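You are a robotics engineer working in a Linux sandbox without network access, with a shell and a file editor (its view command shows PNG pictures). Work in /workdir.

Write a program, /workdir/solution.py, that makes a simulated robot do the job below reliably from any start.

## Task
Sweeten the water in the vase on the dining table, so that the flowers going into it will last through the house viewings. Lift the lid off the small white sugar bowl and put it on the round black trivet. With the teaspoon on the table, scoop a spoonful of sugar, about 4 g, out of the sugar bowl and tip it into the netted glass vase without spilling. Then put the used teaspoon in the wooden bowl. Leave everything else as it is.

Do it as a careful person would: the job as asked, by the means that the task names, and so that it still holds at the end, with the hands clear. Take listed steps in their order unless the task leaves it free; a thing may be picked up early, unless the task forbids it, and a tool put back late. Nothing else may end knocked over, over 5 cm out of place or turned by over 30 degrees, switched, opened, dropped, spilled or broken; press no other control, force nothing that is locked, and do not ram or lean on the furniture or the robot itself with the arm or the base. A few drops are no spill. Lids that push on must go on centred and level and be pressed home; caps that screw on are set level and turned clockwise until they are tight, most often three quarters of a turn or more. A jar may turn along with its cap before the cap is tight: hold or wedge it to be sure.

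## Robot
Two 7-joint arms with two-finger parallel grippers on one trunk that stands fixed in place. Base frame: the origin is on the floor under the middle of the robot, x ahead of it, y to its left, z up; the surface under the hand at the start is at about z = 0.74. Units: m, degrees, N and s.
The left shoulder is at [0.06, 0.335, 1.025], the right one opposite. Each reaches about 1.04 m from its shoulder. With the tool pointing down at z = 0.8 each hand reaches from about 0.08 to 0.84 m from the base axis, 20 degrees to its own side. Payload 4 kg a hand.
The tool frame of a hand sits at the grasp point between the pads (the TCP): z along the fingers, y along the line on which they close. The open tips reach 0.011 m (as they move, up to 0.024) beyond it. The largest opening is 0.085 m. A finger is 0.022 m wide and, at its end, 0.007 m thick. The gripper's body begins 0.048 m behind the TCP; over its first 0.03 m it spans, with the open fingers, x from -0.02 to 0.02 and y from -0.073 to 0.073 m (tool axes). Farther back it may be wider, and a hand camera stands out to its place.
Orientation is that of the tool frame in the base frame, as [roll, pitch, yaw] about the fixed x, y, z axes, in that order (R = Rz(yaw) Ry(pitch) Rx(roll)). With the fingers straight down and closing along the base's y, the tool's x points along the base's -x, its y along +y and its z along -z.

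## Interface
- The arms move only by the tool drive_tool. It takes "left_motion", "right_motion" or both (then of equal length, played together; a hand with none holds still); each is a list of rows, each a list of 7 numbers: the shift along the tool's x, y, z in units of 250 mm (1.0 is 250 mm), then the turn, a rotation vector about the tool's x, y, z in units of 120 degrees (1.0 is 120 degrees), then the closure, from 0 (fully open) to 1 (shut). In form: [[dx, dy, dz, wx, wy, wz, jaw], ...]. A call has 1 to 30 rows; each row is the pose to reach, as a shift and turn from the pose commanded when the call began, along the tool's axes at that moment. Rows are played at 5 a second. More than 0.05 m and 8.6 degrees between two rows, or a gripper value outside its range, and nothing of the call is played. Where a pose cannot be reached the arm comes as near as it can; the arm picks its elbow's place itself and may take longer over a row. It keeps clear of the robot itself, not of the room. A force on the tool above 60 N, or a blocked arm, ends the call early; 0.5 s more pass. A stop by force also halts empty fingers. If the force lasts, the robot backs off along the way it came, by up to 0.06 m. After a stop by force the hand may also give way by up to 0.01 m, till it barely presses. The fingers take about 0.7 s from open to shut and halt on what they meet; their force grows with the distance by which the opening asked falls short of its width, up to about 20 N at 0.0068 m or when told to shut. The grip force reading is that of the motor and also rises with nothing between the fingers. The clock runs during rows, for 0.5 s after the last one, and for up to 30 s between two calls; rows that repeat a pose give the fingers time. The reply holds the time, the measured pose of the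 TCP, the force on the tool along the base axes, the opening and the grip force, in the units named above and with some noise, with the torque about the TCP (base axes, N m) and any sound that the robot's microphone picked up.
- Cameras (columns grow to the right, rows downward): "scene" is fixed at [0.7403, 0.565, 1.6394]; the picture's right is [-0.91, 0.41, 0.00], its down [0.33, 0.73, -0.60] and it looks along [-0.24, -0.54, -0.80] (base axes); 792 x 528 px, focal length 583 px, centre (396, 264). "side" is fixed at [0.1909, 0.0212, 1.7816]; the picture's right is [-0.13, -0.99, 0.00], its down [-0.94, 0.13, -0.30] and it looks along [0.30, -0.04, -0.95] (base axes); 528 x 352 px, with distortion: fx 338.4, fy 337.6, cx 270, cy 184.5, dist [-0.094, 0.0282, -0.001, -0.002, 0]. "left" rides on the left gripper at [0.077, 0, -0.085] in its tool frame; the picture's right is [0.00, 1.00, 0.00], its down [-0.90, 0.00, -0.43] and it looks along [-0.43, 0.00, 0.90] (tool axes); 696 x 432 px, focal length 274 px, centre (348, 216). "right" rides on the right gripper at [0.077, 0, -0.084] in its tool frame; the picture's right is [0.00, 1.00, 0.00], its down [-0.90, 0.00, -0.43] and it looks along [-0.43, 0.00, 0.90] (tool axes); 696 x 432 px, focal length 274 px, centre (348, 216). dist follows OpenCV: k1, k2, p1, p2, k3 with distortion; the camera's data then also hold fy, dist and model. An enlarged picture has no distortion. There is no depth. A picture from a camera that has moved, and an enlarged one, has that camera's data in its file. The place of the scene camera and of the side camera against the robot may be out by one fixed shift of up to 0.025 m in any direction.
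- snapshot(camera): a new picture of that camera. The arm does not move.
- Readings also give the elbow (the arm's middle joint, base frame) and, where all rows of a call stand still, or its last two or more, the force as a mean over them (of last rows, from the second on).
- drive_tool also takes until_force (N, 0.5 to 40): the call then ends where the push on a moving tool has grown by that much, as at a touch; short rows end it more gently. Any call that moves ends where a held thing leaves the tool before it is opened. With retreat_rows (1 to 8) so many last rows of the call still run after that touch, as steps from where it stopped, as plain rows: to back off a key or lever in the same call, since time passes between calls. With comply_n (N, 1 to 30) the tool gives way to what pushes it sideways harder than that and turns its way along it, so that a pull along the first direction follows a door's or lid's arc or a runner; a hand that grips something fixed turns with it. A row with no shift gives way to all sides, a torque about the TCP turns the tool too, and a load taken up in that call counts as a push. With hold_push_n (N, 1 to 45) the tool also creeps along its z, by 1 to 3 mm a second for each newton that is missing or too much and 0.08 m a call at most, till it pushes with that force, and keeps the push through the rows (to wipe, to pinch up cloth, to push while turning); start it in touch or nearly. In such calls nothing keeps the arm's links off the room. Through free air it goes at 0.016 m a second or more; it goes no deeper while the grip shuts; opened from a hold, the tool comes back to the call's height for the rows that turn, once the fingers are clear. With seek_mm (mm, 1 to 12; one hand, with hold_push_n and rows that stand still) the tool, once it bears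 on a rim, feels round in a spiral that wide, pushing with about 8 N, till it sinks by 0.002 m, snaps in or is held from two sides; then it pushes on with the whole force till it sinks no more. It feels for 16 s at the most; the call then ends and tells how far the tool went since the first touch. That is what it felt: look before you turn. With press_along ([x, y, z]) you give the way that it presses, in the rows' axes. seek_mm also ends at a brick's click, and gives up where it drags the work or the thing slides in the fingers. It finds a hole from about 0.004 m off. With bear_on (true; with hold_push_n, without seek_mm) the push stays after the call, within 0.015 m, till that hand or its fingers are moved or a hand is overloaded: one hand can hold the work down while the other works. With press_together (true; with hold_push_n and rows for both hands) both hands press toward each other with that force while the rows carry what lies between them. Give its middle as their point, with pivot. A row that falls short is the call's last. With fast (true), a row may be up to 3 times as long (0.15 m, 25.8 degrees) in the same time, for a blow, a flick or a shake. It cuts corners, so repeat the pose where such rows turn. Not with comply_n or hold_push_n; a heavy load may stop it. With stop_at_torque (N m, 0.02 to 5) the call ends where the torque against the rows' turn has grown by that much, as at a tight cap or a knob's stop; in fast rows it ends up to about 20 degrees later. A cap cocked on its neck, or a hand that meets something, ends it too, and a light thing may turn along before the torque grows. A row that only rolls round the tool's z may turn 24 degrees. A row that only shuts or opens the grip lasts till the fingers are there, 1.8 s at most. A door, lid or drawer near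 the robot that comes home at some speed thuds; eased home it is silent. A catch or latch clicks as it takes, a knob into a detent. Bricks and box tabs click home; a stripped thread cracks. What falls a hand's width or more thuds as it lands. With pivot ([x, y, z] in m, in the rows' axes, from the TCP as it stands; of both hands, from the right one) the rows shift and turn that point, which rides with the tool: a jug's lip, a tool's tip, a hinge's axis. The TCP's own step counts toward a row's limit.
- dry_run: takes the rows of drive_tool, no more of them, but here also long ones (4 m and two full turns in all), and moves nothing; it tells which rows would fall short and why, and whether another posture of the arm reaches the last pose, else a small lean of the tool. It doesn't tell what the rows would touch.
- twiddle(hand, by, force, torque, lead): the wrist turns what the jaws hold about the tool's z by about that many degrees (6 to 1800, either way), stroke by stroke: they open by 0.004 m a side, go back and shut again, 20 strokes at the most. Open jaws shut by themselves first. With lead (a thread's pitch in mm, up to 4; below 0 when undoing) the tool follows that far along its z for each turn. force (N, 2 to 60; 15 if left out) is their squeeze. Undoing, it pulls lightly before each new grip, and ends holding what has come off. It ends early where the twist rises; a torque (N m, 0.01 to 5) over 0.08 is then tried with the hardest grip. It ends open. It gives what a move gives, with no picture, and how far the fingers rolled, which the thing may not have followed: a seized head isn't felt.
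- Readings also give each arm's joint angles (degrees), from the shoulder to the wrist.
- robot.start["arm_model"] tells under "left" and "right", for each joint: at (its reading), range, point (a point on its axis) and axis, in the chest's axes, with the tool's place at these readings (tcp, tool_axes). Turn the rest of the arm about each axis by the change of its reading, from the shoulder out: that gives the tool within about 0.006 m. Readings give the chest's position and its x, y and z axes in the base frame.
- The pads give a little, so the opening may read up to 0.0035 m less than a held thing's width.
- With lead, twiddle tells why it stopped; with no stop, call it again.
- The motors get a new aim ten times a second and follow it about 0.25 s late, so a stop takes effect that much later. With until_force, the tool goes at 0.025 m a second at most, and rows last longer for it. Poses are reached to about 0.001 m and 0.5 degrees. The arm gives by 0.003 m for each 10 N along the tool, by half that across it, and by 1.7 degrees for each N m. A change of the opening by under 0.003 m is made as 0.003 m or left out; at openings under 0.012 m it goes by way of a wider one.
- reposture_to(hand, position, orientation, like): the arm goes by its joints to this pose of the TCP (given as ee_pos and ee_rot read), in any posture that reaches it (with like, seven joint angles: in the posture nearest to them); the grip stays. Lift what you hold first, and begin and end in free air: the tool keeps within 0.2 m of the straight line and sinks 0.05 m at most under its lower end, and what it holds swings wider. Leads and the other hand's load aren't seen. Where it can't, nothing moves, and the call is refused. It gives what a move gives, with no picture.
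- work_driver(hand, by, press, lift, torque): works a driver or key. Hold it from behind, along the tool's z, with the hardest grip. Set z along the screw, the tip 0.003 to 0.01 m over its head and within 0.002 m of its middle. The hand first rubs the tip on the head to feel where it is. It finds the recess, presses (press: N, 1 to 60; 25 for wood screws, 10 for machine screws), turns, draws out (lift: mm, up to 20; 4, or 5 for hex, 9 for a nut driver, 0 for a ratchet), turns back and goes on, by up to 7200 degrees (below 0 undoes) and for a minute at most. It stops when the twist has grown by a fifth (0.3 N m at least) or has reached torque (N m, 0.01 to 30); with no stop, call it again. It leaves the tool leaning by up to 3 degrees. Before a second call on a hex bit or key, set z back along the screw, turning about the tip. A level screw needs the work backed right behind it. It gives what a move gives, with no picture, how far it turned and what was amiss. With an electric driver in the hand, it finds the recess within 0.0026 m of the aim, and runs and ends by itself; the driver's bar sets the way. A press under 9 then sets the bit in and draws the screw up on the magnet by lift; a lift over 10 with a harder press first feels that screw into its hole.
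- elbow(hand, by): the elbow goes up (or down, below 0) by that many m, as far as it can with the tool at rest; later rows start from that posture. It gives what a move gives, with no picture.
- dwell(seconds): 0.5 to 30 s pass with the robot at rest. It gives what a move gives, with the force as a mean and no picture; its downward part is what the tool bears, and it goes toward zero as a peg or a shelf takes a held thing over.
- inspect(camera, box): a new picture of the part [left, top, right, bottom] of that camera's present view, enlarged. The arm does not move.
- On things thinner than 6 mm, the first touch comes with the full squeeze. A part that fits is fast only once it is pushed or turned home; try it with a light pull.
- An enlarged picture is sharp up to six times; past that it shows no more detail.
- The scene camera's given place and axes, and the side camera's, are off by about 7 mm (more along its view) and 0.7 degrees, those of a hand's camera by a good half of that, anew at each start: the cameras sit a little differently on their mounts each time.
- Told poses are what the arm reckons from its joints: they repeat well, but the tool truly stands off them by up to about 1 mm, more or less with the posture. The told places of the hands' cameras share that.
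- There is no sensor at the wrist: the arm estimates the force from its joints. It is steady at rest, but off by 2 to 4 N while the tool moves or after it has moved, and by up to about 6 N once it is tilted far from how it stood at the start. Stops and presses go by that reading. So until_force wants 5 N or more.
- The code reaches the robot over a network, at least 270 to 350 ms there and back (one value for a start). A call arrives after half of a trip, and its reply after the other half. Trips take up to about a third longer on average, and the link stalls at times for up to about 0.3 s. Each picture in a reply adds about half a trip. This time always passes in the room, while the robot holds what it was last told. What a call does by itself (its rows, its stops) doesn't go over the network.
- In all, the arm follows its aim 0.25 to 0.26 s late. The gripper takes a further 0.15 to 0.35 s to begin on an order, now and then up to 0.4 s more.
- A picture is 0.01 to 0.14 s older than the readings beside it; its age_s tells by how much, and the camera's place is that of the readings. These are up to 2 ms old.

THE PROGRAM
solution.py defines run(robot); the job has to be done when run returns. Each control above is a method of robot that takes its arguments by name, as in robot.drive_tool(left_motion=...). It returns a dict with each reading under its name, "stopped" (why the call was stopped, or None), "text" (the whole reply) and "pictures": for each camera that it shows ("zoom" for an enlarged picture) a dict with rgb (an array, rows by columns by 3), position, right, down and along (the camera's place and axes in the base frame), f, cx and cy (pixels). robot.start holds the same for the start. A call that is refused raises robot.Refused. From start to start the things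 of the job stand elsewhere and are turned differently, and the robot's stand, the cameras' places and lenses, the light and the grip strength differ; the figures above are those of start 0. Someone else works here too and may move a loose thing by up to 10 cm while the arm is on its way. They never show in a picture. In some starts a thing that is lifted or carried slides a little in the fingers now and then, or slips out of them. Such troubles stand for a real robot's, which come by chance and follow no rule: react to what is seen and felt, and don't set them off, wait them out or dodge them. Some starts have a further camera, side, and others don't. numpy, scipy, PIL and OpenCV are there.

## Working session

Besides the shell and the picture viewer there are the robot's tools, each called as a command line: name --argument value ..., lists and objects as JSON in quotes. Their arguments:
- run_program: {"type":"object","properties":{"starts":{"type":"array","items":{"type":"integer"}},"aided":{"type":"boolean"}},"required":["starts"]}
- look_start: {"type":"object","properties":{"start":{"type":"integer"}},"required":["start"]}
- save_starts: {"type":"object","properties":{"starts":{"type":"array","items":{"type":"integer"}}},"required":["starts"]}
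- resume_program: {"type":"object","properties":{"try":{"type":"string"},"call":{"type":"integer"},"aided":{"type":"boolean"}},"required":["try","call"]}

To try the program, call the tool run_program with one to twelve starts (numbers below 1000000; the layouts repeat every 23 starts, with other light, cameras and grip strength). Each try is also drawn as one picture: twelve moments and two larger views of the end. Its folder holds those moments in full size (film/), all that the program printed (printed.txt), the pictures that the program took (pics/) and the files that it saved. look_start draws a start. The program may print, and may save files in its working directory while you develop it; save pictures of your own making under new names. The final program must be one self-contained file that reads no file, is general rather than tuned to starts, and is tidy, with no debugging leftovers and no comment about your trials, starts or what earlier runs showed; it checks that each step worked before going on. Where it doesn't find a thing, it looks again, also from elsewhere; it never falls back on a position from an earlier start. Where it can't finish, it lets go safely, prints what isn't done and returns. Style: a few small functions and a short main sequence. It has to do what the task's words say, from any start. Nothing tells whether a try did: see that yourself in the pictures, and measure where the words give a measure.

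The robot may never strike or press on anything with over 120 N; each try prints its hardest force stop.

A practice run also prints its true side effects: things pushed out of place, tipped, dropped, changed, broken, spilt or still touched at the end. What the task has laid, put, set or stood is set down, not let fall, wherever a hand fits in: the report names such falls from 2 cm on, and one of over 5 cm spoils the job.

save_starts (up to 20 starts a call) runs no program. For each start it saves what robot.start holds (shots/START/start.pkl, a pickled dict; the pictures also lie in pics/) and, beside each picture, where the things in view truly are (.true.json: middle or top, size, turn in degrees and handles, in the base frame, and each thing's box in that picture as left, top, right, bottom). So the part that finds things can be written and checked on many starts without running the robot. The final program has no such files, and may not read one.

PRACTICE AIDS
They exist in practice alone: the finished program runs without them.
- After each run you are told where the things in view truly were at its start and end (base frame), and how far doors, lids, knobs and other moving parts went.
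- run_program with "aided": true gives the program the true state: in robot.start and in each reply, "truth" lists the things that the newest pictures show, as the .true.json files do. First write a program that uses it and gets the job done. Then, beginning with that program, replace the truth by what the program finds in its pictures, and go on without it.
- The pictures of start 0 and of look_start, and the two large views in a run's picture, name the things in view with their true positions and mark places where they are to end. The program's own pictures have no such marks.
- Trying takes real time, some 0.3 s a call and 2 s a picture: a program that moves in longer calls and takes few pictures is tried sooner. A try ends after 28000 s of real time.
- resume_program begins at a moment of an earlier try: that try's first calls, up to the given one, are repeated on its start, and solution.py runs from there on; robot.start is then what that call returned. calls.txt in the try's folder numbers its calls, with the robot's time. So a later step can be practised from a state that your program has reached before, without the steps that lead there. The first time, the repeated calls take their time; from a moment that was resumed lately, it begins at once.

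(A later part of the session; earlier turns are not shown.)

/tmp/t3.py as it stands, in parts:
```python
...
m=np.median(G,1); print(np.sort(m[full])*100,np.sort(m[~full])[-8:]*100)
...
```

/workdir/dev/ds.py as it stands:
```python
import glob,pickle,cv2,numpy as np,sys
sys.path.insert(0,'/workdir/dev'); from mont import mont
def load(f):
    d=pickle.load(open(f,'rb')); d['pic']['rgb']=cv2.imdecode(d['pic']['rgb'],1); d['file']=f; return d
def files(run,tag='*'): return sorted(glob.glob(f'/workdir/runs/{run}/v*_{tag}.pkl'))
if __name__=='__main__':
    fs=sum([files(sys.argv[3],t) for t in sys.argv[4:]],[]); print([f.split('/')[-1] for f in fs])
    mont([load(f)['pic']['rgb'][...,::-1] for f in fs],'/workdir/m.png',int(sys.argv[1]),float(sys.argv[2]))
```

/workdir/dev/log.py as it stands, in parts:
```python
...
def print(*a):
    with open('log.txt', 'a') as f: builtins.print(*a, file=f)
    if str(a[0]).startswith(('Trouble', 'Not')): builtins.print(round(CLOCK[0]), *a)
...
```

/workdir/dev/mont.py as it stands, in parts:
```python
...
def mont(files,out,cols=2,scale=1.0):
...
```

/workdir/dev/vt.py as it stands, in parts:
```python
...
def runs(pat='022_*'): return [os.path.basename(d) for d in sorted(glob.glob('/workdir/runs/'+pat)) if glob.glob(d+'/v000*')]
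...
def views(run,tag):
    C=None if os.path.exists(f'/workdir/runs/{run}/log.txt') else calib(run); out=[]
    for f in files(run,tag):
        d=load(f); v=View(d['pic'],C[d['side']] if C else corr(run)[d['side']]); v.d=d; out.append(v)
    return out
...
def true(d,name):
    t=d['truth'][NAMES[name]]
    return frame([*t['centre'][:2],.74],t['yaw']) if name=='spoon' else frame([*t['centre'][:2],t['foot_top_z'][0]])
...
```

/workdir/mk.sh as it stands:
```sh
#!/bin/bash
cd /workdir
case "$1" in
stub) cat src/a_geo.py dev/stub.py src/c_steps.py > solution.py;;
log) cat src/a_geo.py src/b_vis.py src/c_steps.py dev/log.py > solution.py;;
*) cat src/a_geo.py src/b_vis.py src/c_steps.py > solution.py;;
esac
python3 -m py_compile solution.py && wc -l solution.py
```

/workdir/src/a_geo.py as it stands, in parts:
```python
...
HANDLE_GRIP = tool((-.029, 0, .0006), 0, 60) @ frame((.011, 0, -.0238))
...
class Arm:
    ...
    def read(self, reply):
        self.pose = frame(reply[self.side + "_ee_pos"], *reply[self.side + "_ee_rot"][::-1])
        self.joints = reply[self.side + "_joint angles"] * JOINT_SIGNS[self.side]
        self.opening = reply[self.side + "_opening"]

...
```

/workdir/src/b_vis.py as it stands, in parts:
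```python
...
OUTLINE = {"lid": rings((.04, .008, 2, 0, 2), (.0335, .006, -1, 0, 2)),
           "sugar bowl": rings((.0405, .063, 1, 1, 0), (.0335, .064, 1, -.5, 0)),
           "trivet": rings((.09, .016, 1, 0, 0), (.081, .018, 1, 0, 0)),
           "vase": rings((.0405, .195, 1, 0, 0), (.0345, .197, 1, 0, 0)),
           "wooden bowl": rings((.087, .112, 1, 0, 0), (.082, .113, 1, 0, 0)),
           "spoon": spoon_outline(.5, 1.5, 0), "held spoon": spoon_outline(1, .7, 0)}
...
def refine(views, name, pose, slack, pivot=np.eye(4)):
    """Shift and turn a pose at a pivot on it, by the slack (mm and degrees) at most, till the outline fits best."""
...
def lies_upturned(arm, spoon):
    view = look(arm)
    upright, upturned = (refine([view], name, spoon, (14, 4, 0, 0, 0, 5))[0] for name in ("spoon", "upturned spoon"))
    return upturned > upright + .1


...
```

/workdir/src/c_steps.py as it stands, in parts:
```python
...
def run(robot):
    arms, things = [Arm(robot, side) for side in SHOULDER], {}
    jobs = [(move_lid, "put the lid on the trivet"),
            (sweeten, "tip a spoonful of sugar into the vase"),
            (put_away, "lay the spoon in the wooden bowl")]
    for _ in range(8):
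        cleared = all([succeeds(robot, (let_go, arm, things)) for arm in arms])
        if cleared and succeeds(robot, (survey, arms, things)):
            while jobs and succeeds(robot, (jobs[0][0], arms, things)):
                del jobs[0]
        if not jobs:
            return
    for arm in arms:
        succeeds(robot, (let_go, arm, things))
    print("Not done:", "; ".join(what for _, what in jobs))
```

```bash
cd /workdir && sed -i 's/return upturned > upright + .1$/return upturned > upright + .14/' src/b_vis.py && sed -i 's/    for _ in range(8):/    for _ in range(10):/' src/c_steps.py && ./mk.sh && grep -h "side?" runs/04[45]*/log.txt | awk '{print $(NF-1), $NF}' | paste - - | awk '{print $3-$1, $2}' | sort -n | tail -5; sed -n '255,770p' solution.py
```

```text
768 solution.py
-0.07 13
-0.03 0
-0.02 0
0.02 5
0.03 13
        option = self.easiest(things, *stages)
        if option.ease < -1:
            raise Trouble("out of reach: " + ", ".join(name for name, _ in stages))
        if option.joints is not self.joints:
            self.swing(option.route[0], option.joints)
        self.move(*option.route[1:], **how)
        return option.path


# ---------------------------------------------------------------- Seeing

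def blur(image, sigma):
    return cv2.GaussianBlur(image, (0, 0), sigma)


def sample(layer, pixels):
    return map_coordinates(layer, [pixels[..., 1], pixels[..., 0]], order=1)


def edges(image, sigma):
    """Three complex layers: the direction of any edge, as twice its normal's angle, and the ways in
    which the picture gets bluer and whiter. Their size tends to 1 where the edge is clear."""
    smooth = blur(image, sigma)
    slope = (cv2.Sobel(smooth, -1, 1, 0) + 1j * cv2.Sobel(smooth, -1, 0, 1)) * sigma
    direction = (slope ** 2).sum(-1) / ((abs(slope) ** 2).sum(-1) + .06)
    white, blue = slope[..., 2], slope[..., 2] - .85 * slope[..., 1]
    return np.array([direction, blue / np.hypot(abs(blue), .06), white / np.hypot(abs(white), .5)])


def outline(*lines):
    """Lines as short strokes, (stroke, end, 6). A line runs anticlockwise from above; its points
    are x, y, z and the weights of the three kinds of edge."""
    return np.concatenate([np.stack([line[:-1], line[1:]], 1) for line in lines])


def rings(*sizes):
    angle = np.linspace(0, 2 * np.pi, 61)
    circle = np.c_[np.cos(angle), np.sin(angle)]
    return outline(*[np.c_[radius * circle, np.tile(rest, (61, 1))] for radius, *rest in sizes])


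def spoon_outline(*weights):
    """Both sides of the spoon from the handle's end to the tip, from its half width and height in mm."""
    shape = np.array([
        (-69.3, 0, 2), (-68.5, 2.7, 2), (-65, 4.1, 2.2), (-55, 4.2, 2.5), (-44, 4.2, 3.2), (-32, 3.8, 5),
        (-19, 3.3, 7.5), (-6, 2.5, 10.3), (7, 1.9, 12.9), (21, 2.1, 13.8), (24.8, 4.1, 12.4), (27.8, 7.9, 11.1),
        (34, 12.5, 10.1), (42.3, 14.5, 9.4), (52.8, 13.7, 9.4), (61, 10.7, 9.6), (66.8, 7.1, 10.1),
        (69.8, 3.5, 10.4), (69.3, 0, 10.4)]) / 1000
    points = [np.interp(np.linspace(0, len(shape) - 1, 55), range(len(shape)), values) for values in shape.T]
    side = np.c_[np.transpose(points), np.tile(weights, (55, 1))]
    return outline(side[::-1], side * (1, -1, 1, 1, 1, 1))


# Unlike the open sugar bowl, the lid stays white inside its rim.
OUTLINE = {"lid": rings((.04, .008, 2, 0, 2), (.0335, .006, -1, 0, 2)),
           "sugar bowl": rings((.0405, .063, 1, 1, 0), (.0335, .064, 1, -.5, 0)),
           "trivet": rings((.09, .016, 1, 0, 0), (.081, .018, 1, 0, 0)),
           "vase": rings((.0405, .195, 1, 0, 0), (.0345, .197, 1, 0, 0)),
           "wooden bowl": rings((.087, .112, 1, 0, 0), (.082, .113, 1, 0, 0)),
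           "spoon": spoon_outline(.5, 1.5, 0), "held spoon": spoon_outline(1, .7, 0)}
OUTLINE["upturned spoon"] = OUTLINE["spoon"].copy()
OUTLINE["upturned spoon"][..., 2] = .0155 - OUTLINE["spoon"][..., 2] - .07 * OUTLINE["spoon"][..., 0]
# The fit that a thing has to reach among all that is on the table, and near its known place.
FIT_IN_SURVEY = {"lid": 1.2, "trivet": .45, "vase": .55, "wooden bowl": .48, "spoon": 1.1}
FIT_NEARBY = {"lid": 1.1, "sugar bowl": .55, "trivet": .22, "vase": .38, "wooden bowl": .3, "spoon": .6}


class View:
    """One picture with its camera's pose."""

    def __init__(self, picture, correction):
        self.image = picture["rgb"].astype(np.float32) / 255
        self.focal, self.centre = picture["f"], np.array([picture["cx"], picture["cy"]]) - .5
        self.told = np.eye(4)
        self.told[:3] = np.transpose([picture[key] for key in ("right", "down", "along", "position")])
        self.pose = self.told @ correction

    def pixels(self, points):
        local = (points - self.pose[:3, 3]) @ self.pose[:3, :3]
        return self.centre + self.focal * local[..., :2] / np.maximum(local[..., 2:], 1e-3)

    def on_table(self, pixels):
        rays = np.c_[(pixels - self.centre) / self.focal, np.ones(len(pixels))] @ self.pose[:3, :3].T
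        return self.pose[:3, 3] + rays * (TABLE + .0015 - self.pose[2, 3]) / rays[:, 2:]

    def patch(self, points):
        return cv2.remap(blur(self.image, .7), self.pixels(points).astype(np.float32), None, cv2.INTER_LINEAR)

    def shows(self, pixels):
        """Which pixels lie in the picture and clear of the open fingers."""
        across, down = np.moveaxis((pixels - self.centre) / self.focal, -1, 0)
        clear = (down < .1 + np.maximum(abs(across) - .6, 0) * .55) | (abs(across) < .3) & (down < .62)
        return clear & (pixels > 3).all(-1) & (pixels < np.array(self.image.shape[1::-1]) - 4).all(-1)


def calibrate(views):
    """How the camera sits off its told mount: the correction that makes the views agree on the table top."""
    grid = np.mgrid[0:696:4, 0:432:4].reshape(2, -1).T.astype(float)
    pairs = [(one, other, grid[one.shows(grid) & other.shows(other.pixels(one.on_table(grid)))])
             for one, other in permutations(views, 2)]

    def mismatch(error):
        for view in views:
            view.pose = view.told @ to_pose(error * scale)
        return np.concatenate([sample(detail[one], pixels) - sample(detail[other], other.pixels(one.on_table(pixels)))
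                               for one, other, pixels in pairs] + [error * .02])

    error, scale, detail = np.zeros(6), np.repeat([.001, .1], 3), {}
    for sigma in (5, 2.5, 1.2):
        for view in views:
            red = view.image[..., 0].astype(float)
            band = blur(red, sigma) - blur(red, 3 * sigma)
            detail[view] = band / np.sqrt(blur(band ** 2, 4 * sigma) + 4e-5)
        error = least_squares(mismatch, error, loss="cauchy", f_scale=.5, max_nfev=15).x
    mismatch(error)
    return to_pose(error * scale)


def search(views, name, near, reach, cell=.002):
    """The best fit of a thing's outline to the views, and its place: within reach (x, y) of a pose, at its height."""
    strokes = OUTLINE[name]
    x, y = np.meshgrid(*[np.arange(-far - 50 * cell, far + 50 * cell, cell) for far in reach])
    plane = np.dstack([x, y, np.full_like(x, strokes[..., 2].mean())]) + near[:3, 3]
    shown = np.array([view.shows(view.pixels(plane)) for view in views])
    fields = sum(edges(view.patch(plane), 1) * mask for view, mask in zip(views, shown))
    fields = (fields / np.maximum(shown.sum(0), 1) ** .75).astype(np.complex64)

    def fit(part, yaw):
        flat = (part[..., 0] + 1j * part[..., 1]) * np.exp(1j * np.radians(yaw)) / cell
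        inward = 1j * np.exp(1j * np.angle(flat[:, 1] - flat[:, 0]))
        weights = (part[:, 0, 3:] / np.c_[inward ** 2, inward, inward]).astype(np.complex64)
        corners, total = flat.mean(1) + 50.5 + 50.5j, 0
        for stroke, kind in np.argwhere(weights):
            row, column = int(corners[stroke].imag), int(corners[stroke].real)
            total += fields[kind, row:row - 100, column:column - 100] * weights[stroke, kind]
        return total.real / len(part)

    # Each quarter of the spoon has to fit, so that no mere edge or bar passes for it.
    yaws, parts = (range(0, 360, 6), np.split(strokes, 4)) if name == "spoon" else ([0], [strokes])
    found = []
    for yaw in yaws:
        weakest = np.min([fit(part, yaw) for part in parts], 0)
        middle = plane[50:, 50:][np.unravel_index(weakest.argmax(), weakest.shape)]
        found.append((weakest.max(), frame((*middle[:2], near[2, 3]), yaw)))
    return max(found, key=lambda one: one[0])


def match(view, fields, strokes, poses):
    """How well an outline lies on a view's edges, for each of some poses."""
    ends = view.pixels(np.einsum("pij,sej->psei", poses[:, :3, :3], strokes[..., :3]) + poses[:, None, None, :3, 3])
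    inward = -1j * np.exp(1j * np.angle((ends[:, :, 1] - ends[:, :, 0]) @ (1, 1j)))
    return sum(weights * sample(field, ends.mean(2)) / inward ** power
               for field, weights, power in zip(fields, strokes[:, 0, 3:].T, (2, 1, 1)) if weights.any()).real.mean(1)


def refine(views, name, pose, slack, pivot=np.eye(4)):
    """Shift and turn a pose at a pivot on it, by the slack (mm and degrees) at most, till the outline fits best."""
    def moved(shares):
        return pose @ pivot @ inv(to_pose(shares.T * slack * np.repeat([.001, 1], 3))) @ inv(pivot)

    def misfit(shares):
        fits = [match(view, field, OUTLINE[name], moved(shares)) for view, field in zip(views, fields)]
        return .02 * (shares ** 2).sum(0) - np.mean(fits, 0)

    tries = np.random.default_rng(0).uniform(-1, 1, (150, 6))
    for sigma in (3, 1.2):
        fields = [edges(view.image, sigma * max(1, view.focal / 600)) for view in views]
        best = differential_evolution(
            misfit, [(-1, 1)] * 6, strategy="rand1bin", maxiter=30, tol=0, mutation=.5, recombination=.9,
            seed=0, polish=False, init=tries, updating="deferred", vectorized=True)
        tries = best.population
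    return -best.fun, moved(best.x)


def look(arm):
    return View(arm.robot.snapshot(camera=arm.side)["pictures"][arm.side], arm.correction)


def look_around(arm, aside):
    """Three views from high over the arm's part of the table."""
    base = frame(SHOULDER[arm.side], np.clip(arm.aim + aside, -35, 35))
    views = []
    for x, y, z, heading, lean in (.48, -.13, .11, 75, 27), (.61, 0, .16, 0, 48), (.48, .13, .11, -75, 27):
        pose = base @ tool((x, y, z), heading, lean)
        if not views:
            arm.swing(pose)
        arm.move(pose, jaw=0)
        views.append(look(arm))
    arm.park()
    return views


def note(things, name, place):
    things[name] = place
    if name == "lid" and place[2, 3] > TABLE + .05:
        things["sugar bowl"] = frame((*place[:2, 3], TABLE))


def survey(arms, things):
    """Find all things from above, and look from elsewhere for those that don't show."""
    missing = list(FIT_IN_SURVEY)
    # The lid starts on the sugar bowl. Later it may also lie on the trivet or the table.
    heights = {"lid": (.058, .018, 0) if "lid" in things else (.058,)}
    for aside in (0, 20, -20):
        views = []
        for arm in arms:
            views += look_around(arm, aside)
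            if not things and not aside:
                arm.correction = calibrate(views[-3:])
        for name in missing.copy():
            found = [search(views, name, frame((.7, 0, TABLE + up)), (.6, 1)) for up in heights.get(name, (0,))]
            fit, place = max(found, key=lambda one: one[0])
            if fit > FIT_IN_SURVEY[name]:
                note(things, name, place)
                missing.remove(name)
        if not missing:
            return
    raise Trouble("nowhere to be seen: " + ", ".join(missing))


def locate(arm, name, things):
    """True up a thing's place from where the hand is."""
    view = look(arm)
    fit, place = search([view], name, things[name], (.13, .13))
    if fit < FIT_NEARBY[name]:
        raise Trouble(f"the {name} is not in sight")
    note(things, name, refine([view], name, place, (4, 4, 0, 0, 0, 5 if name == "spoon" else 0))[1])


def lies_upturned(arm, spoon):
    view = look(arm)
    upright, upturned = (refine([view], name, spoon, (14, 4, 0, 0, 0, 5))[0] for name in ("spoon", "upturned spoon"))
    return upturned > upright + .14


def examine_spoon(arm):
    """See how the spoon has slid in the fingers, and return the share of its bowl that looks grainy."""
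    view, spoon = look(arm), arm.pose @ inv(HANDLE_GRIP)
    middle = view.pixels(placed(spoon, np.array([.03, 0, .003])))
    box = np.r_[middle - (96, 60), middle + (96, 60)].astype(int).tolist()
    close = View(arm.robot.inspect(camera=arm.side, box=box)["pictures"]["zoom"], arm.correction)
    pinch = frame((-.025, 0, .005), 0, -11)
    fit, spoon = refine([view, close], "held spoon", spoon, (24, 2, 1, 2, 25, .7), pinch)
    if fit < .4:
        raise Trouble("the spoon sits askew in the fingers")
    arm.grip = inv(spoon) @ arm.pose
    x, y = np.mgrid[-1:1:140j, -1:1:100j]
    grey = close.patch(placed(spoon @ HOLLOW, np.dstack([.022 * x, .014 * y, 0 * x]))).mean(2)
    slope = np.tensordot((1, 1j), np.gradient(blur(grey, .7)), 1)
    streaks = np.hypot(blur((slope ** 2).real, 5), blur((slope ** 2).imag, 5))
    grain = np.sqrt(abs(blur(abs(slope) ** 2, 5) - streaks) / 2) / blur(grey, 5)
    return (grain[x ** 2 + y ** 2 < .8] > .035).mean()


# ---------------------------------------------------------------- Plans: paths of the gripped thing at a place

def spoon_at(place, heading, ahead, up, pitch, roll=0, point=TIP):
    """The spoon's pose with one of its points ahead of and above a place."""
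    return place @ frame(yaw=heading) @ frame((ahead, 0, up), 0, pitch, roll) @ inv(point)


def from_above(place, heading):
    down = frame(place[:3, 3], heading)
    yield [raised(down, .045), down]


def as_it_lies(place, heading):
    return from_above(place, bearing(place[:3, 0]))


def onto_trivet(trivet, heading):
    return from_above(raised(trivet, SIZE["trivet"][1]), heading)


def overturning(place, heading):
    """End over end, till the spoon leans on its tip."""
    keys = [(.07, .06, 0), (.03, .04, 45), (-.02, .03, 90), (-.07, .02, 125), (-.07, .006, 125)]
    yield [spoon_at(place, heading, *key) for key in keys]


def scooping(bowl, heading):
    """Down to the floor, along it and up the far wall; then a tilt back settles the heap over the bowl."""
    keys = [(.055, .11, 25), (.015, .08, 40), (.004, .05, 50), (-.001, .025, 59), (-.001, .0095, 62),
            (.012, .0095, 54), (.022, .0105, 47), (.03, .017, 39), (.034, .025, 32), (.035, .035, 25),
            (.034, .045, 18), (.031, .057, 9), (.027, .07, 1), (.023, .1, -5), (.023, .11, -15), (.023, .12, -5)]
    yield [spoon_at(bowl, heading, *key) for key in keys]


def returning(bowl, heading):
    """Tip the spoon out inside the sugar bowl."""
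    keys = [(.023, .12, -5), (.023, .08, 0), (.005, .05, 55), (.005, .1, 50)]
    yield [spoon_at(bowl, heading, *key) for key in keys]


def pouring(vase, heading):
    """Over the mouth, a roll to either side, and back."""
    keys = [(-.03, .24, -5, 0), (0, .22, -4, 0), (0, .215, 10, 40), (0, .215, 20, 60), (0, .215, 25, 100),
            (0, .215, 10, 40), (-.03, .24, -5, 0)]
    for way in (1, -1):
        yield [spoon_at(vase, heading, ahead, up, pitch, way * roll, HOLLOW) for ahead, up, pitch, roll in keys]


def laying(bowl, heading):
    yield [spoon_at(bowl, heading, .038, up, 38) for up in (.13, .018)]


SCOOP, POUR, LAY = ("sugar bowl", scooping), ("vase", pouring), ("wooden bowl", laying)


# ---------------------------------------------------------------- The job

def best_arm(arms, things, grip, *stages):
    """The arm that gets through the stages more easily, between equals the nearer one, and its first option."""
    found = []
    for arm in sorted(arms, key=lambda arm: sum(norm(things[name][:3, 3] - SHOULDER[arm.side]) for name, _ in stages)):
        arm.grip = grip
        found.append((arm, arm.easiest(things, *stages)))
        if found[-1][1].ease > EASY:
            break
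    return max(found, key=lambda one: one[1].ease)


def approach(arm, things, *stages, **how):
    """Hover at the start of the first stage's path until its thing is seen to lie where the path
    expects it. Return the path, trued up."""
    name = stages[0][0]
    for _ in range(4):
        place = things[name]
        path = arm.travel(things, *stages, **how)
        locate(arm, name, things)
        if steps(place, things[name], .012, 10) < 1:
            return things[name] @ inv(place) @ path
    raise Trouble(f"the {name} keeps moving")


def close_on(arm, name, least, most):
    arm.move(arm.pose, jaw=1)
    if not least < arm.opening < most:
        raise Trouble(f"the fingers missed the {name}")
    arm.held, arm.origin = name, arm.pose


def release(arm, jaw):
    arm.held = None
    arm.move(arm.pose, jaw=jaw)
    arm.move(raised(arm.pose, .05), step=.015)


def move_lid(arms, things):
    stages = ("lid", from_above), ("trivet", onto_trivet)
    arm, _ = best_arm(arms, things, KNOB_GRIP, *stages)
    _, down = approach(arm, things, *stages, jaw=.45)
    arm.carry(down, until_force=10)
    close_on(arm, "lid", .014, .026)
    arm.carry(raised(down, .03), step=.01)
    _, down = approach(arm, things, stages[1])
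    arm.carry(raised(down, .015), step=.015)
    arm.carry(raised(down, -.006), step=.003, until_force=6)
    release(arm, .45)
    things["lid"] = frame(down[:3, 3])
    locate(arm, "lid", things)
    locate(arm, "trivet", things)
    if apart(things["lid"], things["trivet"]) > .04:
        raise Trouble("the lid is not on the trivet")
    arm.park()


def room_to_turn(things):
    """The spoon's place, moved out of the way of the other things."""
    place = things["spoon"].copy()
    for name, (radius, _) in 3 * list(SIZE.items()):
        away = place[:2, 3] - things[name][:2, 3]
        place[:2, 3] += away * max(0, (radius + .1) / norm(away) - 1)
    return place


def turn_spoon(arms, things, goal):
    """Bring the spoon, barely lifted, to another place and turn it there."""
    def turning(spoon, ahead):
        for flip in (0, 180):
            yaws = [(bearing(pose[:3, 0]) + flip - ahead + 180) % 360 - 180 + ahead for pose in (spoon, goal)]
            path = [frame(spoon[:3, 3], yaws[0]), *(frame(goal[:3, 3], yaw) for yaw in np.linspace(*yaws, 4))]
            yield [raised(path[0], .054), *(raised(pose, .004) for pose in path)]

    arm, _ = best_arm(arms, things, UPRIGHT_GRIP, ("spoon", turning))
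    _, *path = approach(arm, things, ("spoon", turning), jaw=.3)
    arm.carry(raised(path[0], .012), jaw=.7, step=.015)
    arm.carry(raised(path[0], -.004), until_force=10)
    close_on(arm, "spoon", .003, .011)
    arm.carry(*path, raised(path[-1], -.004), step=.02)
    things["spoon"] = goal
    release(arm, .7)
    arm.park()


def take_spoon(arms, things, *later):
    """Take the spoon by its handle, with the arm that suits the later stages, and return that arm."""
    arm, option = best_arm(arms, things, HANDLE_GRIP, ("spoon", as_it_lies), *later)
    if option.ease < .5:
        moved = {**things, "spoon": room_to_turn(things)}
        other, turned = best_arm(arms, moved, HANDLE_GRIP, ("spoon", from_above), *later)
        if turned.ease > option.ease + .1:
            turn_spoon(arms, things, turned.path[1])
            arm, other.grip = other, HANDLE_GRIP
    _, spoon = approach(arm, things, ("spoon", as_it_lies), *later, jaw=.3)
    upturned = lies_upturned(arm, spoon)
    # Pressing the handle's flat end onto the table lays the spoon level.
    press = spoon @ frame((-.026, 0, .0016))
    arm.carry(raised(press, .04), jaw=1)
    arm.carry(raised(press, .007), step=.015)
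    arm.carry(raised(press, -.004), step=.0015, until_force=5)
    arm.carry(raised(press, .008))
    arm.carry(raised(spoon, .012), jaw=.72)
    arm.carry(spoon, step=.005)
    close_on(arm, "spoon", .006, .011)
    arm.carry(raised(spoon, .03), step=.01)
    if upturned:
        arm.carry(*arm.travel(things, ("spoon", overturning)), step=.015)
        release(arm, .6)
        raise Trouble("the spoon lay upside down and had to be turned over")
    examine_spoon(arm)
    return arm


def scoop(arm, things):
    path = approach(arm, things, SCOOP, POUR, LAY)
    examine_spoon(arm)
    if norm(offset(HANDLE_GRIP, arm.grip)[:3]) > .02:
        raise Trouble("the spoon has slid too far to reach the sugar")
    arm.carry(path[1], step=.015, turn=6)
    arm.held = "spoonful"
    arm.carry(*path[2:-3], step=.007, turn=4.5)
    arm.carry(*path[-3:], step=.012, turn=4)
    if examine_spoon(arm) < .85:
        raise Trouble("the spoon came up short")
    arm.carry(path[-1], turn=4)


def pour(arm, things):
    path = approach(arm, things, POUR, LAY, step=.02, turn=4)
    if examine_spoon(arm) < .7:
        raise Trouble("the sugar was lost on the way")
    things["sugar"] = things["vase"]  # from here on, no second spoonful is fetched
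    for _ in range(3):
        arm.carry(*path[1:-2], path[-3], step=.012, turn=6)
        arm.carry(*path[-2:], step=.02)
        if examine_spoon(arm) < .6:
            arm.held = "spoon"
            return
    raise Trouble("the sugar stays on the spoon")


def sweeten(arms, things):
    if "sugar" in things:
        print("Not certain: that all of the sugar went into the vase; no more is added")
        return
    arm = take_spoon(arms, things, SCOOP, POUR, LAY)
    scoop(arm, things)
    pour(arm, things)


def put_away(arms, things):
    arm = next((arm for arm in arms if arm.held), None) or take_spoon(arms, things, LAY)
    _, down = approach(arm, things, LAY)
    examine_spoon(arm)
    arm.carry(down, step=.015)
    release(arm, .75)
    arm.move(raised(arm.pose, .06), jaw=.3)
    locate(arm, "wooden bowl", things)
    fit, spoon = refine([look(arm)], "spoon", down, (20, 20, 15, 0, 15, 30))
    if fit < .65 or apart(spoon, things["wooden bowl"]) > .06:
        raise Trouble("the spoon is not seen in the wooden bowl")
    arm.park()


def let_go(arm, things):
    """Return any sugar to its bowl, set down what the hand holds where it came from, and get clear."""
    if arm.held == "spoonful":
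        arm.move(raised(arm.pose, .05), step=.01)
        arm.carry(*approach(arm, things, ("sugar bowl", returning), step=.02, turn=4), step=.012, turn=6)
        arm.held = "spoon"
    if arm.held:
        arm.grip = inv(things[arm.held]) @ arm.origin
        arm.carry(arm.travel(things, (arm.held, from_above))[1], step=.005, until_force=8)
    if arm.jaw > .45:
        release(arm, .45)
    arm.park()


def succeeds(robot, *actions):
    try:
        for action, *arguments in actions:
            action(*arguments)
        return True
    except (Trouble, robot.Refused) as trouble:
        print("Trouble:", trouble)
        return False


def run(robot):
    arms, things = [Arm(robot, side) for side in SHOULDER], {}
    jobs = [(move_lid, "put the lid on the trivet"),
            (sweeten, "tip a spoonful of sugar into the vase"),
            (put_away, "lay the spoon in the wooden bowl")]
    for _ in range(10):
        cleared = all([succeeds(robot, (let_go, arm, things)) for arm in arms])
        if cleared and succeeds(robot, (survey, arms, things)):
            while jobs and succeeds(robot, (jobs[0][0], arms, things)):
                del jobs[0]
        if not jobs:
            return
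    for arm in arms:
        succeeds(robot, (let_go, arm, things))
    print("Not done:", "; ".join(what for _, what in jobs))
```

```bash
cd /workdir && cat > /tmp/t.py <<'EOF'
exec(open('/workdir/dev/vt.py').read())
import multiprocessing as mp
W=[(.5,1.5,0),(1,.7,0),(1,.3,0),(1,0,0)]
def job(r):
    out=[]
    for v in views(r,'lies_upturned')+[v for v in (views(r,'spoon') if r[:3]=='025' else []) if v.d['truth']['teaspoon']['tilt']>90]:
        T=true(v.d,'spoon'); row=[]
        try: T=v.d['pose']@inv(HANDLE_GRIP) if v.d['tag']=='lies_upturned' and False else T
        except: pass
        for w in W:
            for n in('spoon','upturned spoon'): OUTLINE[n][...,3:]=w
            u,d=(refine([v],n,T,(14,4,0,0,0,5))[0] for n in('spoon','upturned spoon')); row.append(d-u)
        out.append([v.d['truth']['teaspoon']['tilt']]+row)
    return out
R=runs('025_*')+runs('031_*')+runs('033_*')+runs('041_*')+runs('044_*')+runs('045_*')
with mp.Pool(2) as p: A=np.array(sum(p.map(job,R,1),[]))
up=A[A[:,0]<90]; print(len(up)); print(np.percentile(up[:,1:],[0,50,90,100],axis=0).T); print(A[A[:,0]>90])
EOF
OMP_NUM_THREADS=1 python3 /tmp/t.py
```

```text
44
[[-0.27 -0.13 -0.07  0.03]
 [-0.22 -0.12 -0.05  0.04]
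 [-0.19 -0.1  -0.03  0.03]
 [-0.17 -0.08 -0.03  0.02]]
[[176.     0.3    0.28   0.23   0.18]
 [176.     0.23   0.16   0.09   0.07]
 [176.     0.34   0.25   0.21   0.13]]
```

```bash
cd /workdir && ./mk.sh && cp -r src dev/src_v5
```

```text
768 solution.py
```

run_program --starts '[100,101,102,103,104,105,106,107,108,109,110,111]'

```text
start 100: the program ran to its end; ended at 233 s after 87 calls; force stops 0; side effects: none; picture: runs/046_start100/film.png
truly, at the start (base frame, m): sugar bowl lid middle [0.63, 0.0, 0.816], turned -90.0 degrees; trivet middle [0.62, 0.27, 0.749], turned -90.0 degrees; teaspoon middle [0.67, -0.201, 0.747], turned -101.0 degrees; sugar bowl middle [0.63, 0.0, 0.772], turned -90.0 degrees; netted glass vase middle [0.859, -0.049, 0.839], turned -13.0 degrees; wooden bowl middle [0.311, -0.117, 0.799], turned 6.0 degrees; checked place mat middle [0.361, 0.084, 0.741], its own corners [[0.213, 0.311, 0.742], [0.214, -0.131, 0.742], [0.506, -0.138, 0.742], [0.505, 0.304, 0.742]], 100% lying open
truly, at the end (base frame, m): sugar bowl lid middle [0.62, 0.269, 0.776], turned -46.0 degrees; trivet middle [0.62, 0.27, 0.749], turned -90.0 degrees; teaspoon middle [0.322, -0.129, 0.791], turned 139.0 degrees; sugar bowl middle [0.63, 0.0, 0.772], turned -90.0 degrees; netted glass vase middle [0.859, -0.049, 0.839], turned -13.0 degrees; wooden bowl middle [0.311, -0.117, 0.798], turned 6.0 degrees

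start 101: the program ran to its end; ended at 238 s after 87 calls; force stops 0; side effects: none; picture: runs/046_start101/film.png
truly, at the start (base frame, m): sugar bowl lid middle [0.63, -0.1, 0.816], turned -90.0 degrees; trivet middle [0.62, 0.17, 0.749], turned -90.0 degrees; teaspoon middle [0.493, -0.299, 0.747], turned -174.0 degrees; sugar bowl middle [0.63, -0.1, 0.772], turned -90.0 degrees; netted glass vase middle [0.826, -0.163, 0.839], turned 89.0 degrees; wooden bowl middle [0.329, -0.042, 0.798], turned 10.0 degrees; salt shaker middle [0.45, 0.35, 0.784], turned -90.0 degrees; checked place mat middle [0.361, -0.016, 0.741], its own corners [[0.213, 0.211, 0.742], [0.214, -0.231, 0.742], [0.506, -0.238, 0.742], [0.505, 0.204, 0.742]], 100% lying open
truly, at the end (base frame, m): sugar bowl lid middle [0.62, 0.17, 0.776], turned -67.0 degrees; trivet middle [0.62, 0.17, 0.749], turned -90.0 degrees; teaspoon middle [0.338, -0.029, 0.789], turned -116.0 degrees; sugar bowl middle [0.63, -0.1, 0.772], turned -90.0 degrees; netted glass vase middle [0.826, -0.163, 0.839], turned 89.0 degrees; wooden bowl middle [0.329, -0.042, 0.798], turned 10.0 degrees

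start 102: the program ran to its end; ended at 209 s after 77 calls; force stops 0; side effects: none; picture: runs/046_start102/film.png
truly, at the start (base frame, m): sugar bowl lid middle [0.68, -0.1, 0.816], turned -90.0 degrees; trivet middle [0.67, 0.17, 0.749], turned -90.0 degrees; teaspoon middle [0.682, -0.443, 0.747], turned 11.0 degrees; sugar bowl middle [0.68, -0.1, 0.772], turned -90.0 degrees; netted glass vase middle [0.951, -0.132, 0.839], turned -44.0 degrees; wooden bowl middle [0.419, -0.175, 0.798], turned 177.0 degrees; checked place mat middle [0.411, -0.016, 0.741], its own corners [[0.263, 0.211, 0.742], [0.264, -0.231, 0.742], [0.556, -0.238, 0.742], [0.555, 0.204, 0.742]], 100% lying open
truly, at the end (base frame, m): sugar bowl lid middle [0.671, 0.17, 0.776], turned -63.0 degrees; trivet middle [0.67, 0.17, 0.749], turned -90.0 degrees; teaspoon middle [0.41, -0.162, 0.789], turned -55.0 degrees; sugar bowl middle [0.68, -0.1, 0.772], turned -90.0 degrees; netted glass vase middle [0.951, -0.132, 0.839], turned -44.0 degrees; wooden bowl middle [0.419, -0.175, 0.798], turned 177.0 degrees

start 103: the program ran to its end; ended at 238 s after 87 calls; force stops 0; side effects: none; picture: runs/046_start103/film.png
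truly, at the start (base frame, m): sugar bowl lid middle [0.63, -0.25, 0.816], turned -90.0 degrees; trivet middle [0.62, 0.02, 0.749], turned -90.0 degrees; teaspoon middle [0.624, -0.418, 0.747], turned -11.0 degrees; sugar bowl middle [0.63, -0.25, 0.772], turned -90.0 degrees; netted glass vase middle [1.031, -0.27, 0.839], turned 44.0 degrees; wooden bowl middle [0.341, -0.113, 0.798], turned -71.0 degrees; salt shaker middle [0.45, 0.2, 0.784], turned -90.0 degrees; checked place mat middle [0.361, -0.166, 0.741], its own corners [[0.212, 0.061, 0.742], [0.214, -0.381, 0.742], [0.506, -0.388, 0.742], [0.505, 0.054, 0.742]], 100% lying open
truly, at the end (base frame, m): sugar bowl lid middle [0.62, 0.02, 0.776], turned -69.0 degrees; trivet middle [0.62, 0.02, 0.749], turned -90.0 degrees; teaspoon middle [0.351, -0.126, 0.789], turned 136.0 degrees; sugar bowl middle [0.63, -0.25, 0.772], turned -90.0 degrees; netted glass vase middle [1.031, -0.27, 0.839], turned 44.0 degrees; wooden bowl middle [0.341, -0.113, 0.798], turned -71.0 degrees

start 104: the program ran to its end; ended at 343 s after 125 calls; force stops 0; side effects: none; picture: runs/046_start104/film.png
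truly, at the start (base frame, m): sugar bowl lid middle [0.63, 0.0, 0.816], turned -90.0 degrees; trivet middle [0.62, 0.27, 0.749], turned -90.0 degrees; teaspoon middle [0.566, -0.329, 0.747], turned -51.0 degrees; sugar bowl middle [0.63, 0.0, 0.772], turned -90.0 degrees; netted glass vase middle [0.897, -0.005, 0.839], turned -48.0 degrees; wooden bowl middle [0.398, -0.082, 0.798], turned -159.0 degrees; checked place mat middle [0.361, 0.084, 0.741], its own corners [[0.213, 0.311, 0.742], [0.214, -0.131, 0.742], [0.506, -0.138, 0.742], [0.505, 0.304, 0.742]], 100% lying open
truly, at the end (base frame, m): sugar bowl lid middle [0.619, 0.269, 0.776], turned -42.0 degrees; trivet middle [0.62, 0.27, 0.749], turned -90.0 degrees; teaspoon middle [0.377, -0.07, 0.796], turned -31.0 degrees; sugar bowl middle [0.63, 0.0, 0.772], turned -90.0 degrees; netted glass vase middle [0.897, -0.005, 0.839], turned -48.0 degrees; wooden bowl middle [0.398, -0.082, 0.798], turned -159.0 degrees
Trouble: the spoon slipped out

start 105: the program ran to its end; ended at 259 s after 88 calls; force stops 0; side effects: none; picture: runs/046_start105/film.png
truly, at the start (base frame, m): sugar bowl lid middle [0.63, -0.25, 0.816], turned -90.0 degrees; trivet middle [0.62, 0.02, 0.749], turned -90.0 degrees; teaspoon middle [0.413, -0.523, 0.747], turned 16.0 degrees; sugar bowl middle [0.63, -0.25, 0.772], turned -90.0 degrees; netted glass vase middle [1.033, -0.294, 0.839], turned 113.0 degrees; wooden bowl middle [0.345, -0.282, 0.798], turned 97.0 degrees; checked place mat middle [0.361, -0.166, 0.741], its own corners [[0.212, 0.061, 0.742], [0.214, -0.381, 0.742], [0.506, -0.388, 0.742], [0.505, 0.054, 0.742]], 100% lying open; salt shaker middle [0.45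, 0.2, 0.784], turned -90.0 degrees
truly, at the end (base frame, m): sugar bowl lid middle [0.62, 0.028, 0.776], turned -67.0 degrees; trivet middle [0.62, 0.02, 0.749], turned -90.0 degrees; teaspoon middle [0.341, -0.267, 0.789], turned -86.0 degrees; sugar bowl middle [0.63, -0.25, 0.772], turned -90.0 degrees; netted glass vase middle [1.033, -0.294, 0.839], turned 112.0 degrees; wooden bowl middle [0.345, -0.282, 0.798], turned 97.0 degrees

start 106: the program ran to its end; ended at 206 s after 77 calls; force stops 0; side effects: none; picture: runs/046_start106/film.png
truly, at the start (base frame, m): sugar bowl lid middle [0.63, -0.05, 0.816], turned -90.0 degrees; trivet middle [0.62, 0.22, 0.749], turned -90.0 degrees; teaspoon middle [0.435, -0.373, 0.747], turned -35.0 degrees; sugar bowl middle [0.63, -0.05, 0.772], turned -90.0 degrees; netted glass vase middle [0.954, -0.045, 0.839], turned 0.0 degrees; wooden bowl middle [0.288, -0.01, 0.798], turned -112.0 degrees
truly, at the end (base frame, m): sugar bowl lid middle [0.62, 0.22, 0.776], turned -55.0 degrees; trivet middle [0.62, 0.22, 0.749], turned -90.0 degrees; teaspoon middle [0.3, 0.001, 0.79], turned -139.0 degrees; sugar bowl middle [0.63, -0.05, 0.772], turned -90.0 degrees; netted glass vase middle [0.954, -0.045, 0.839], turned 0.0 degrees; wooden bowl middle [0.288, -0.01, 0.798], turned -112.0 degrees

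start 107: the program ran to its end; ended at 404 s after 140 calls; force stops 0; side effects: none; picture: runs/046_start107/film.png
truly, at the start (base frame, m): sugar bowl lid middle [0.63, 0.0, 0.816], turned -90.0 degrees; trivet middle [0.62, 0.27, 0.749], turned -90.0 degrees; teaspoon middle [0.691, -0.229, 0.747], turned -132.0 degrees; sugar bowl middle [0.63, 0.0, 0.772], turned -90.0 degrees; netted glass vase middle [0.987, 0.007, 0.839], turned -5.0 degrees; wooden bowl middle [0.279, 0.048, 0.798], turned -78.0 degrees; checked place mat middle [0.361, 0.084, 0.741], its own corners [[0.213, 0.311, 0.742], [0.214, -0.131, 0.742], [0.506, -0.138, 0.742], [0.505, 0.304, 0.742]], 100% lying open; salt shaker middle [0.45, 0.45, 0.784], turned -90.0 degrees
truly, at the end (base frame, m): sugar bowl lid middle [0.621, 0.271, 0.776], turned -44.0 degrees; trivet middle [0.62, 0.27, 0.749], turned -90.0 degrees; teaspoon middle [0.288, 0.035, 0.789], turned 129.0 degrees; sugar bowl middle [0.63, 0.0, 0.772], turned -90.0 degrees; netted glass vase middle [0.987, 0.007, 0.839], turned -5.0 degrees; wooden bowl middle [0.279, 0.048, 0.798], turned -78.0 degrees
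Trouble: the spoon slipped out
Trouble: the spoon slipped out

start 108: the program ran to its end; ended at 207 s after 77 calls; force stops 0; side effects: none; picture: runs/046_start108/film.png
truly, at the start (base frame, m): sugar bowl lid middle [0.63, 0.05, 0.816], turned -90.0 degrees; trivet middle [0.62, 0.32, 0.749], turned -90.0 degrees; teaspoon middle [0.513, -0.334, 0.747], turned -18.0 degrees; sugar bowl middle [0.63, 0.05, 0.772], turned -90.0 degrees; netted glass vase middle [0.984, 0.024, 0.839], turned 21.0 degrees; wooden bowl middle [0.303, 0.019, 0.798], turned -163.0 degrees; checked place mat middle [0.361, 0.134, 0.741], its own corners [[0.212, 0.361, 0.742], [0.214, -0.081, 0.742], [0.506, -0.088, 0.742], [0.505, 0.354, 0.742]], 100% lying open
truly, at the end (base frame, m): sugar bowl lid middle [0.62, 0.321, 0.776], turned -45.0 degrees; trivet middle [0.62, 0.32, 0.749], turned -90.0 degrees; teaspoon middle [0.312, 0.033, 0.79], turned -142.0 degrees; sugar bowl middle [0.63, 0.05, 0.772], turned -90.0 degrees; netted glass vase middle [0.984, 0.024, 0.839], turned 21.0 degrees; wooden bowl middle [0.303, 0.019, 0.798], turned -163.0 degrees

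start 109: the program ran to its end; ended at 242 s after 87 calls; force stops 0; side effects: none; picture: runs/046_start109/film.png
truly, at the start (base frame, m): sugar bowl lid middle [0.63, 0.0, 0.816], turned -90.0 degrees; trivet middle [0.62, 0.27, 0.749], turned -90.0 degrees; teaspoon middle [0.696, -0.372, 0.747], turned 123.0 degrees; sugar bowl middle [0.63, 0.0, 0.772], turned -90.0 degrees; netted glass vase middle [0.931, -0.039, 0.839], turned 10.0 degrees; wooden bowl middle [0.44, -0.009, 0.798], turned 155.0 degrees; checked place mat middle [0.361, 0.084, 0.741], its own corners [[0.213, 0.311, 0.742], [0.214, -0.131, 0.742], [0.506, -0.138, 0.742], [0.505, 0.304, 0.742]], 100% lying open; salt shaker middle [0.45, 0.45, 0.784], turned -90.0 degrees
truly, at the end (base frame, m): sugar bowl lid middle [0.621, 0.269, 0.776], turned -26.0 degrees; trivet middle [0.62, 0.27, 0.749], turned -90.0 degrees; teaspoon middle [0.426, -0.003, 0.791], turned -11.0 degrees; sugar bowl middle [0.63, 0.0, 0.772], turned -90.0 degrees; netted glass vase middle [0.931, -0.039, 0.839], turned 10.0 degrees; wooden bowl middle [0.44, -0.009, 0.798], turned 155.0 degrees

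start 110: the program ran to its end; ended at 230 s after 86 calls; force stops 0; side effects: none; picture: runs/046_start110/film.png
truly, at the start (base frame, m): sugar bowl lid middle [0.63, -0.05, 0.816], turned -90.0 degrees; trivet middle [0.62, 0.22, 0.749], turned -90.0 degrees; teaspoon middle [0.61, -0.235, 0.747], turned -40.0 degrees; sugar bowl middle [0.63, -0.05, 0.772], turned -90.0 degrees; netted glass vase middle [0.983, -0.054, 0.839], turned -102.0 degrees; wooden bowl middle [0.292, -0.083, 0.798], turned -5.0 degrees; checked place mat middle [0.361, 0.034, 0.741], its own corners [[0.213, 0.261, 0.742], [0.214, -0.181, 0.742], [0.506, -0.188, 0.742], [0.505, 0.254, 0.742]], 100% lying open
truly, at the end (base frame, m): sugar bowl lid middle [0.619, 0.22, 0.776], turned -54.0 degrees; trivet middle [0.62, 0.22, 0.749], turned -90.0 degrees; teaspoon middle [0.306, -0.091, 0.789], turned 148.0 degrees; sugar bowl middle [0.63, -0.05, 0.772], turned -90.0 degrees; netted glass vase middle [0.983, -0.054, 0.839], turned -102.0 degrees; wooden bowl middle [0.292, -0.083, 0.798], turned -5.0 degrees

start 111: the program ran to its end; ended at 245 s after 88 calls; force stops 0; side effects: none; picture: runs/046_start111/film.png
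truly, at the start (base frame, m): sugar bowl lid middle [0.63, -0.1, 0.816], turned -90.0 degrees; trivet middle [0.62, 0.17, 0.749], turned -90.0 degrees; teaspoon middle [0.619, -0.279, 0.747], turned 138.0 degrees; sugar bowl middle [0.63, -0.1, 0.772], turned -90.0 degrees; netted glass vase middle [0.796, -0.073, 0.839], turned -163.0 degrees; wooden bowl middle [0.442, -0.068, 0.798], turned 49.0 degrees; salt shaker middle [0.45, 0.35, 0.784], turned -90.0 degrees; checked place mat middle [0.361, -0.016, 0.741], its own corners [[0.212, 0.211, 0.742], [0.214, -0.231, 0.742], [0.506, -0.238, 0.742], [0.505, 0.204, 0.742]], 100% lying open
truly, at the end (base frame, m): sugar bowl lid middle [0.619, 0.168, 0.776], turned -39.0 degrees; trivet middle [0.62, 0.17, 0.749], turned -90.0 degrees; teaspoon middle [0.429, -0.058, 0.789], turned -27.0 degrees; sugar bowl middle [0.63, -0.1, 0.772], turned -90.0 degrees; netted glass vase middle [0.796, -0.073, 0.839], turned -163.0 degrees; wooden bowl middle [0.442, -0.068, 0.798], turned 49.0 degrees
```

```bash
cd /workdir; ls runs/046_start100 runs/046_start100/pics runs/046_start100/film | head -90 | tr '\n' ' '; cat dev/mont.py; cat runs/046_start105/printed.txt
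```

```text
runs/046_start100: calls.txt film film.png pics printed.txt solution.py  runs/046_start100/film: 00_0s.png 01_14s.png 02_41s.png 03_56s.png 04_84s.png 05_96s.png 06_126s.png 07_145s.png 08_162s.png 09_183s.png 10_219s.png 11_233s.png  runs/046_start100/pics: 000_left.json 000_left.png 000_right.json 000_right.png 000_scene.json 000_scene.png 000_side.json 000_side.png 008_left.json 008_left.png 010_left.json 010_left.png 013_left.json 013_left.png 018_right.json 018_right.png 020_right.json 020_right.png 023_right.json 023_right.png 028_left.json 028_left.png 034_left.json 034_left.png 041_left.json 041_left.png 042_left.json 042_left.png 048_right.json 048_right.png 062_right.json 062_right.png 063_right.json 063_right.png 074_right.json 074_right.png 075_zoom.json 075_zoom.png 078_right.json 078_right.png 079_right.json 079_right.png 080_zoom.json 080_zoom.png 085_right.json 085_right.png 086_zoom.json 086_zoom.png 090_right.json 090_right.png 091_right.json 091_right.png 092_zoom.json 092_zoom.png 096_right.json 096_right.png 097_zoom.json 097_zoom.png 099_right.json 099_right.png 100_right.json 100_right.png 101_zoom.json 101_zoom.png 107_right.json 107_right.png 108_right.json import cv2,numpy as np,sys
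def mont(files,out,cols=2,scale=1.0):
    ims=[cv2.imread(f) if isinstance(f,str) else f for f in files]
    ims=[cv2.resize(i,None,fx=scale,fy=scale,interpolation=cv2.INTER_AREA) if scale!=1 else i for i in ims]
    H=max(i.shape[0] for i in ims); W=max(i.shape[1] for i in ims)
    rows=(len(ims)+cols-1)//cols
    M=np.zeros((rows*H,cols*W,3),np.uint8)
    for k,i in enumerate(ims):
        M[k//cols*H:k//cols*H+i.shape[0],k%cols*W:k%cols*W+i.shape[1]]=i
    cv2.imwrite(out,M)
if __name__=='__main__':
    mont(sys.argv[3:],'/workdir/m.png',int(sys.argv[1]),float(sys.argv[2]))
```

```bash
cd /workdir && cat > dev/verify.py <<'EOF'
import sys,glob,cv2,numpy as np; sys.path.insert(0,'/workdir/dev'); from mont import mont
ims=[]
for r in sorted(glob.glob('/workdir/runs/'+sys.argv[1])):
    z=sorted(glob.glob(r+'/pics/*_zoom.png')); allp=sorted(glob.glob(r+'/pics/*.png'))
    n=int(z[-2].split('/')[-1][:3]); wide=glob.glob(f'{r}/pics/{n-1:03d}_*.png')[0]
    for k,f in enumerate([z[-3],z[-2],wide,allp[-1]]):
        i=cv2.imread(f)
        if k==2: i=i[20:280,140:556]
        if k==3: i=i[60:380,92:604]
        i=cv2.resize(i,(240,150),interpolation=cv2.INTER_AREA)
        if k==0: cv2.putText(i,r.split('start')[-1],(4,20),0,.7,(0,255,255),2)
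        ims.append(i)
mont(ims,'/workdir/m.png',8,1)
EOF
python3 dev/verify.py '046_*'
```

```text
(no output)
```

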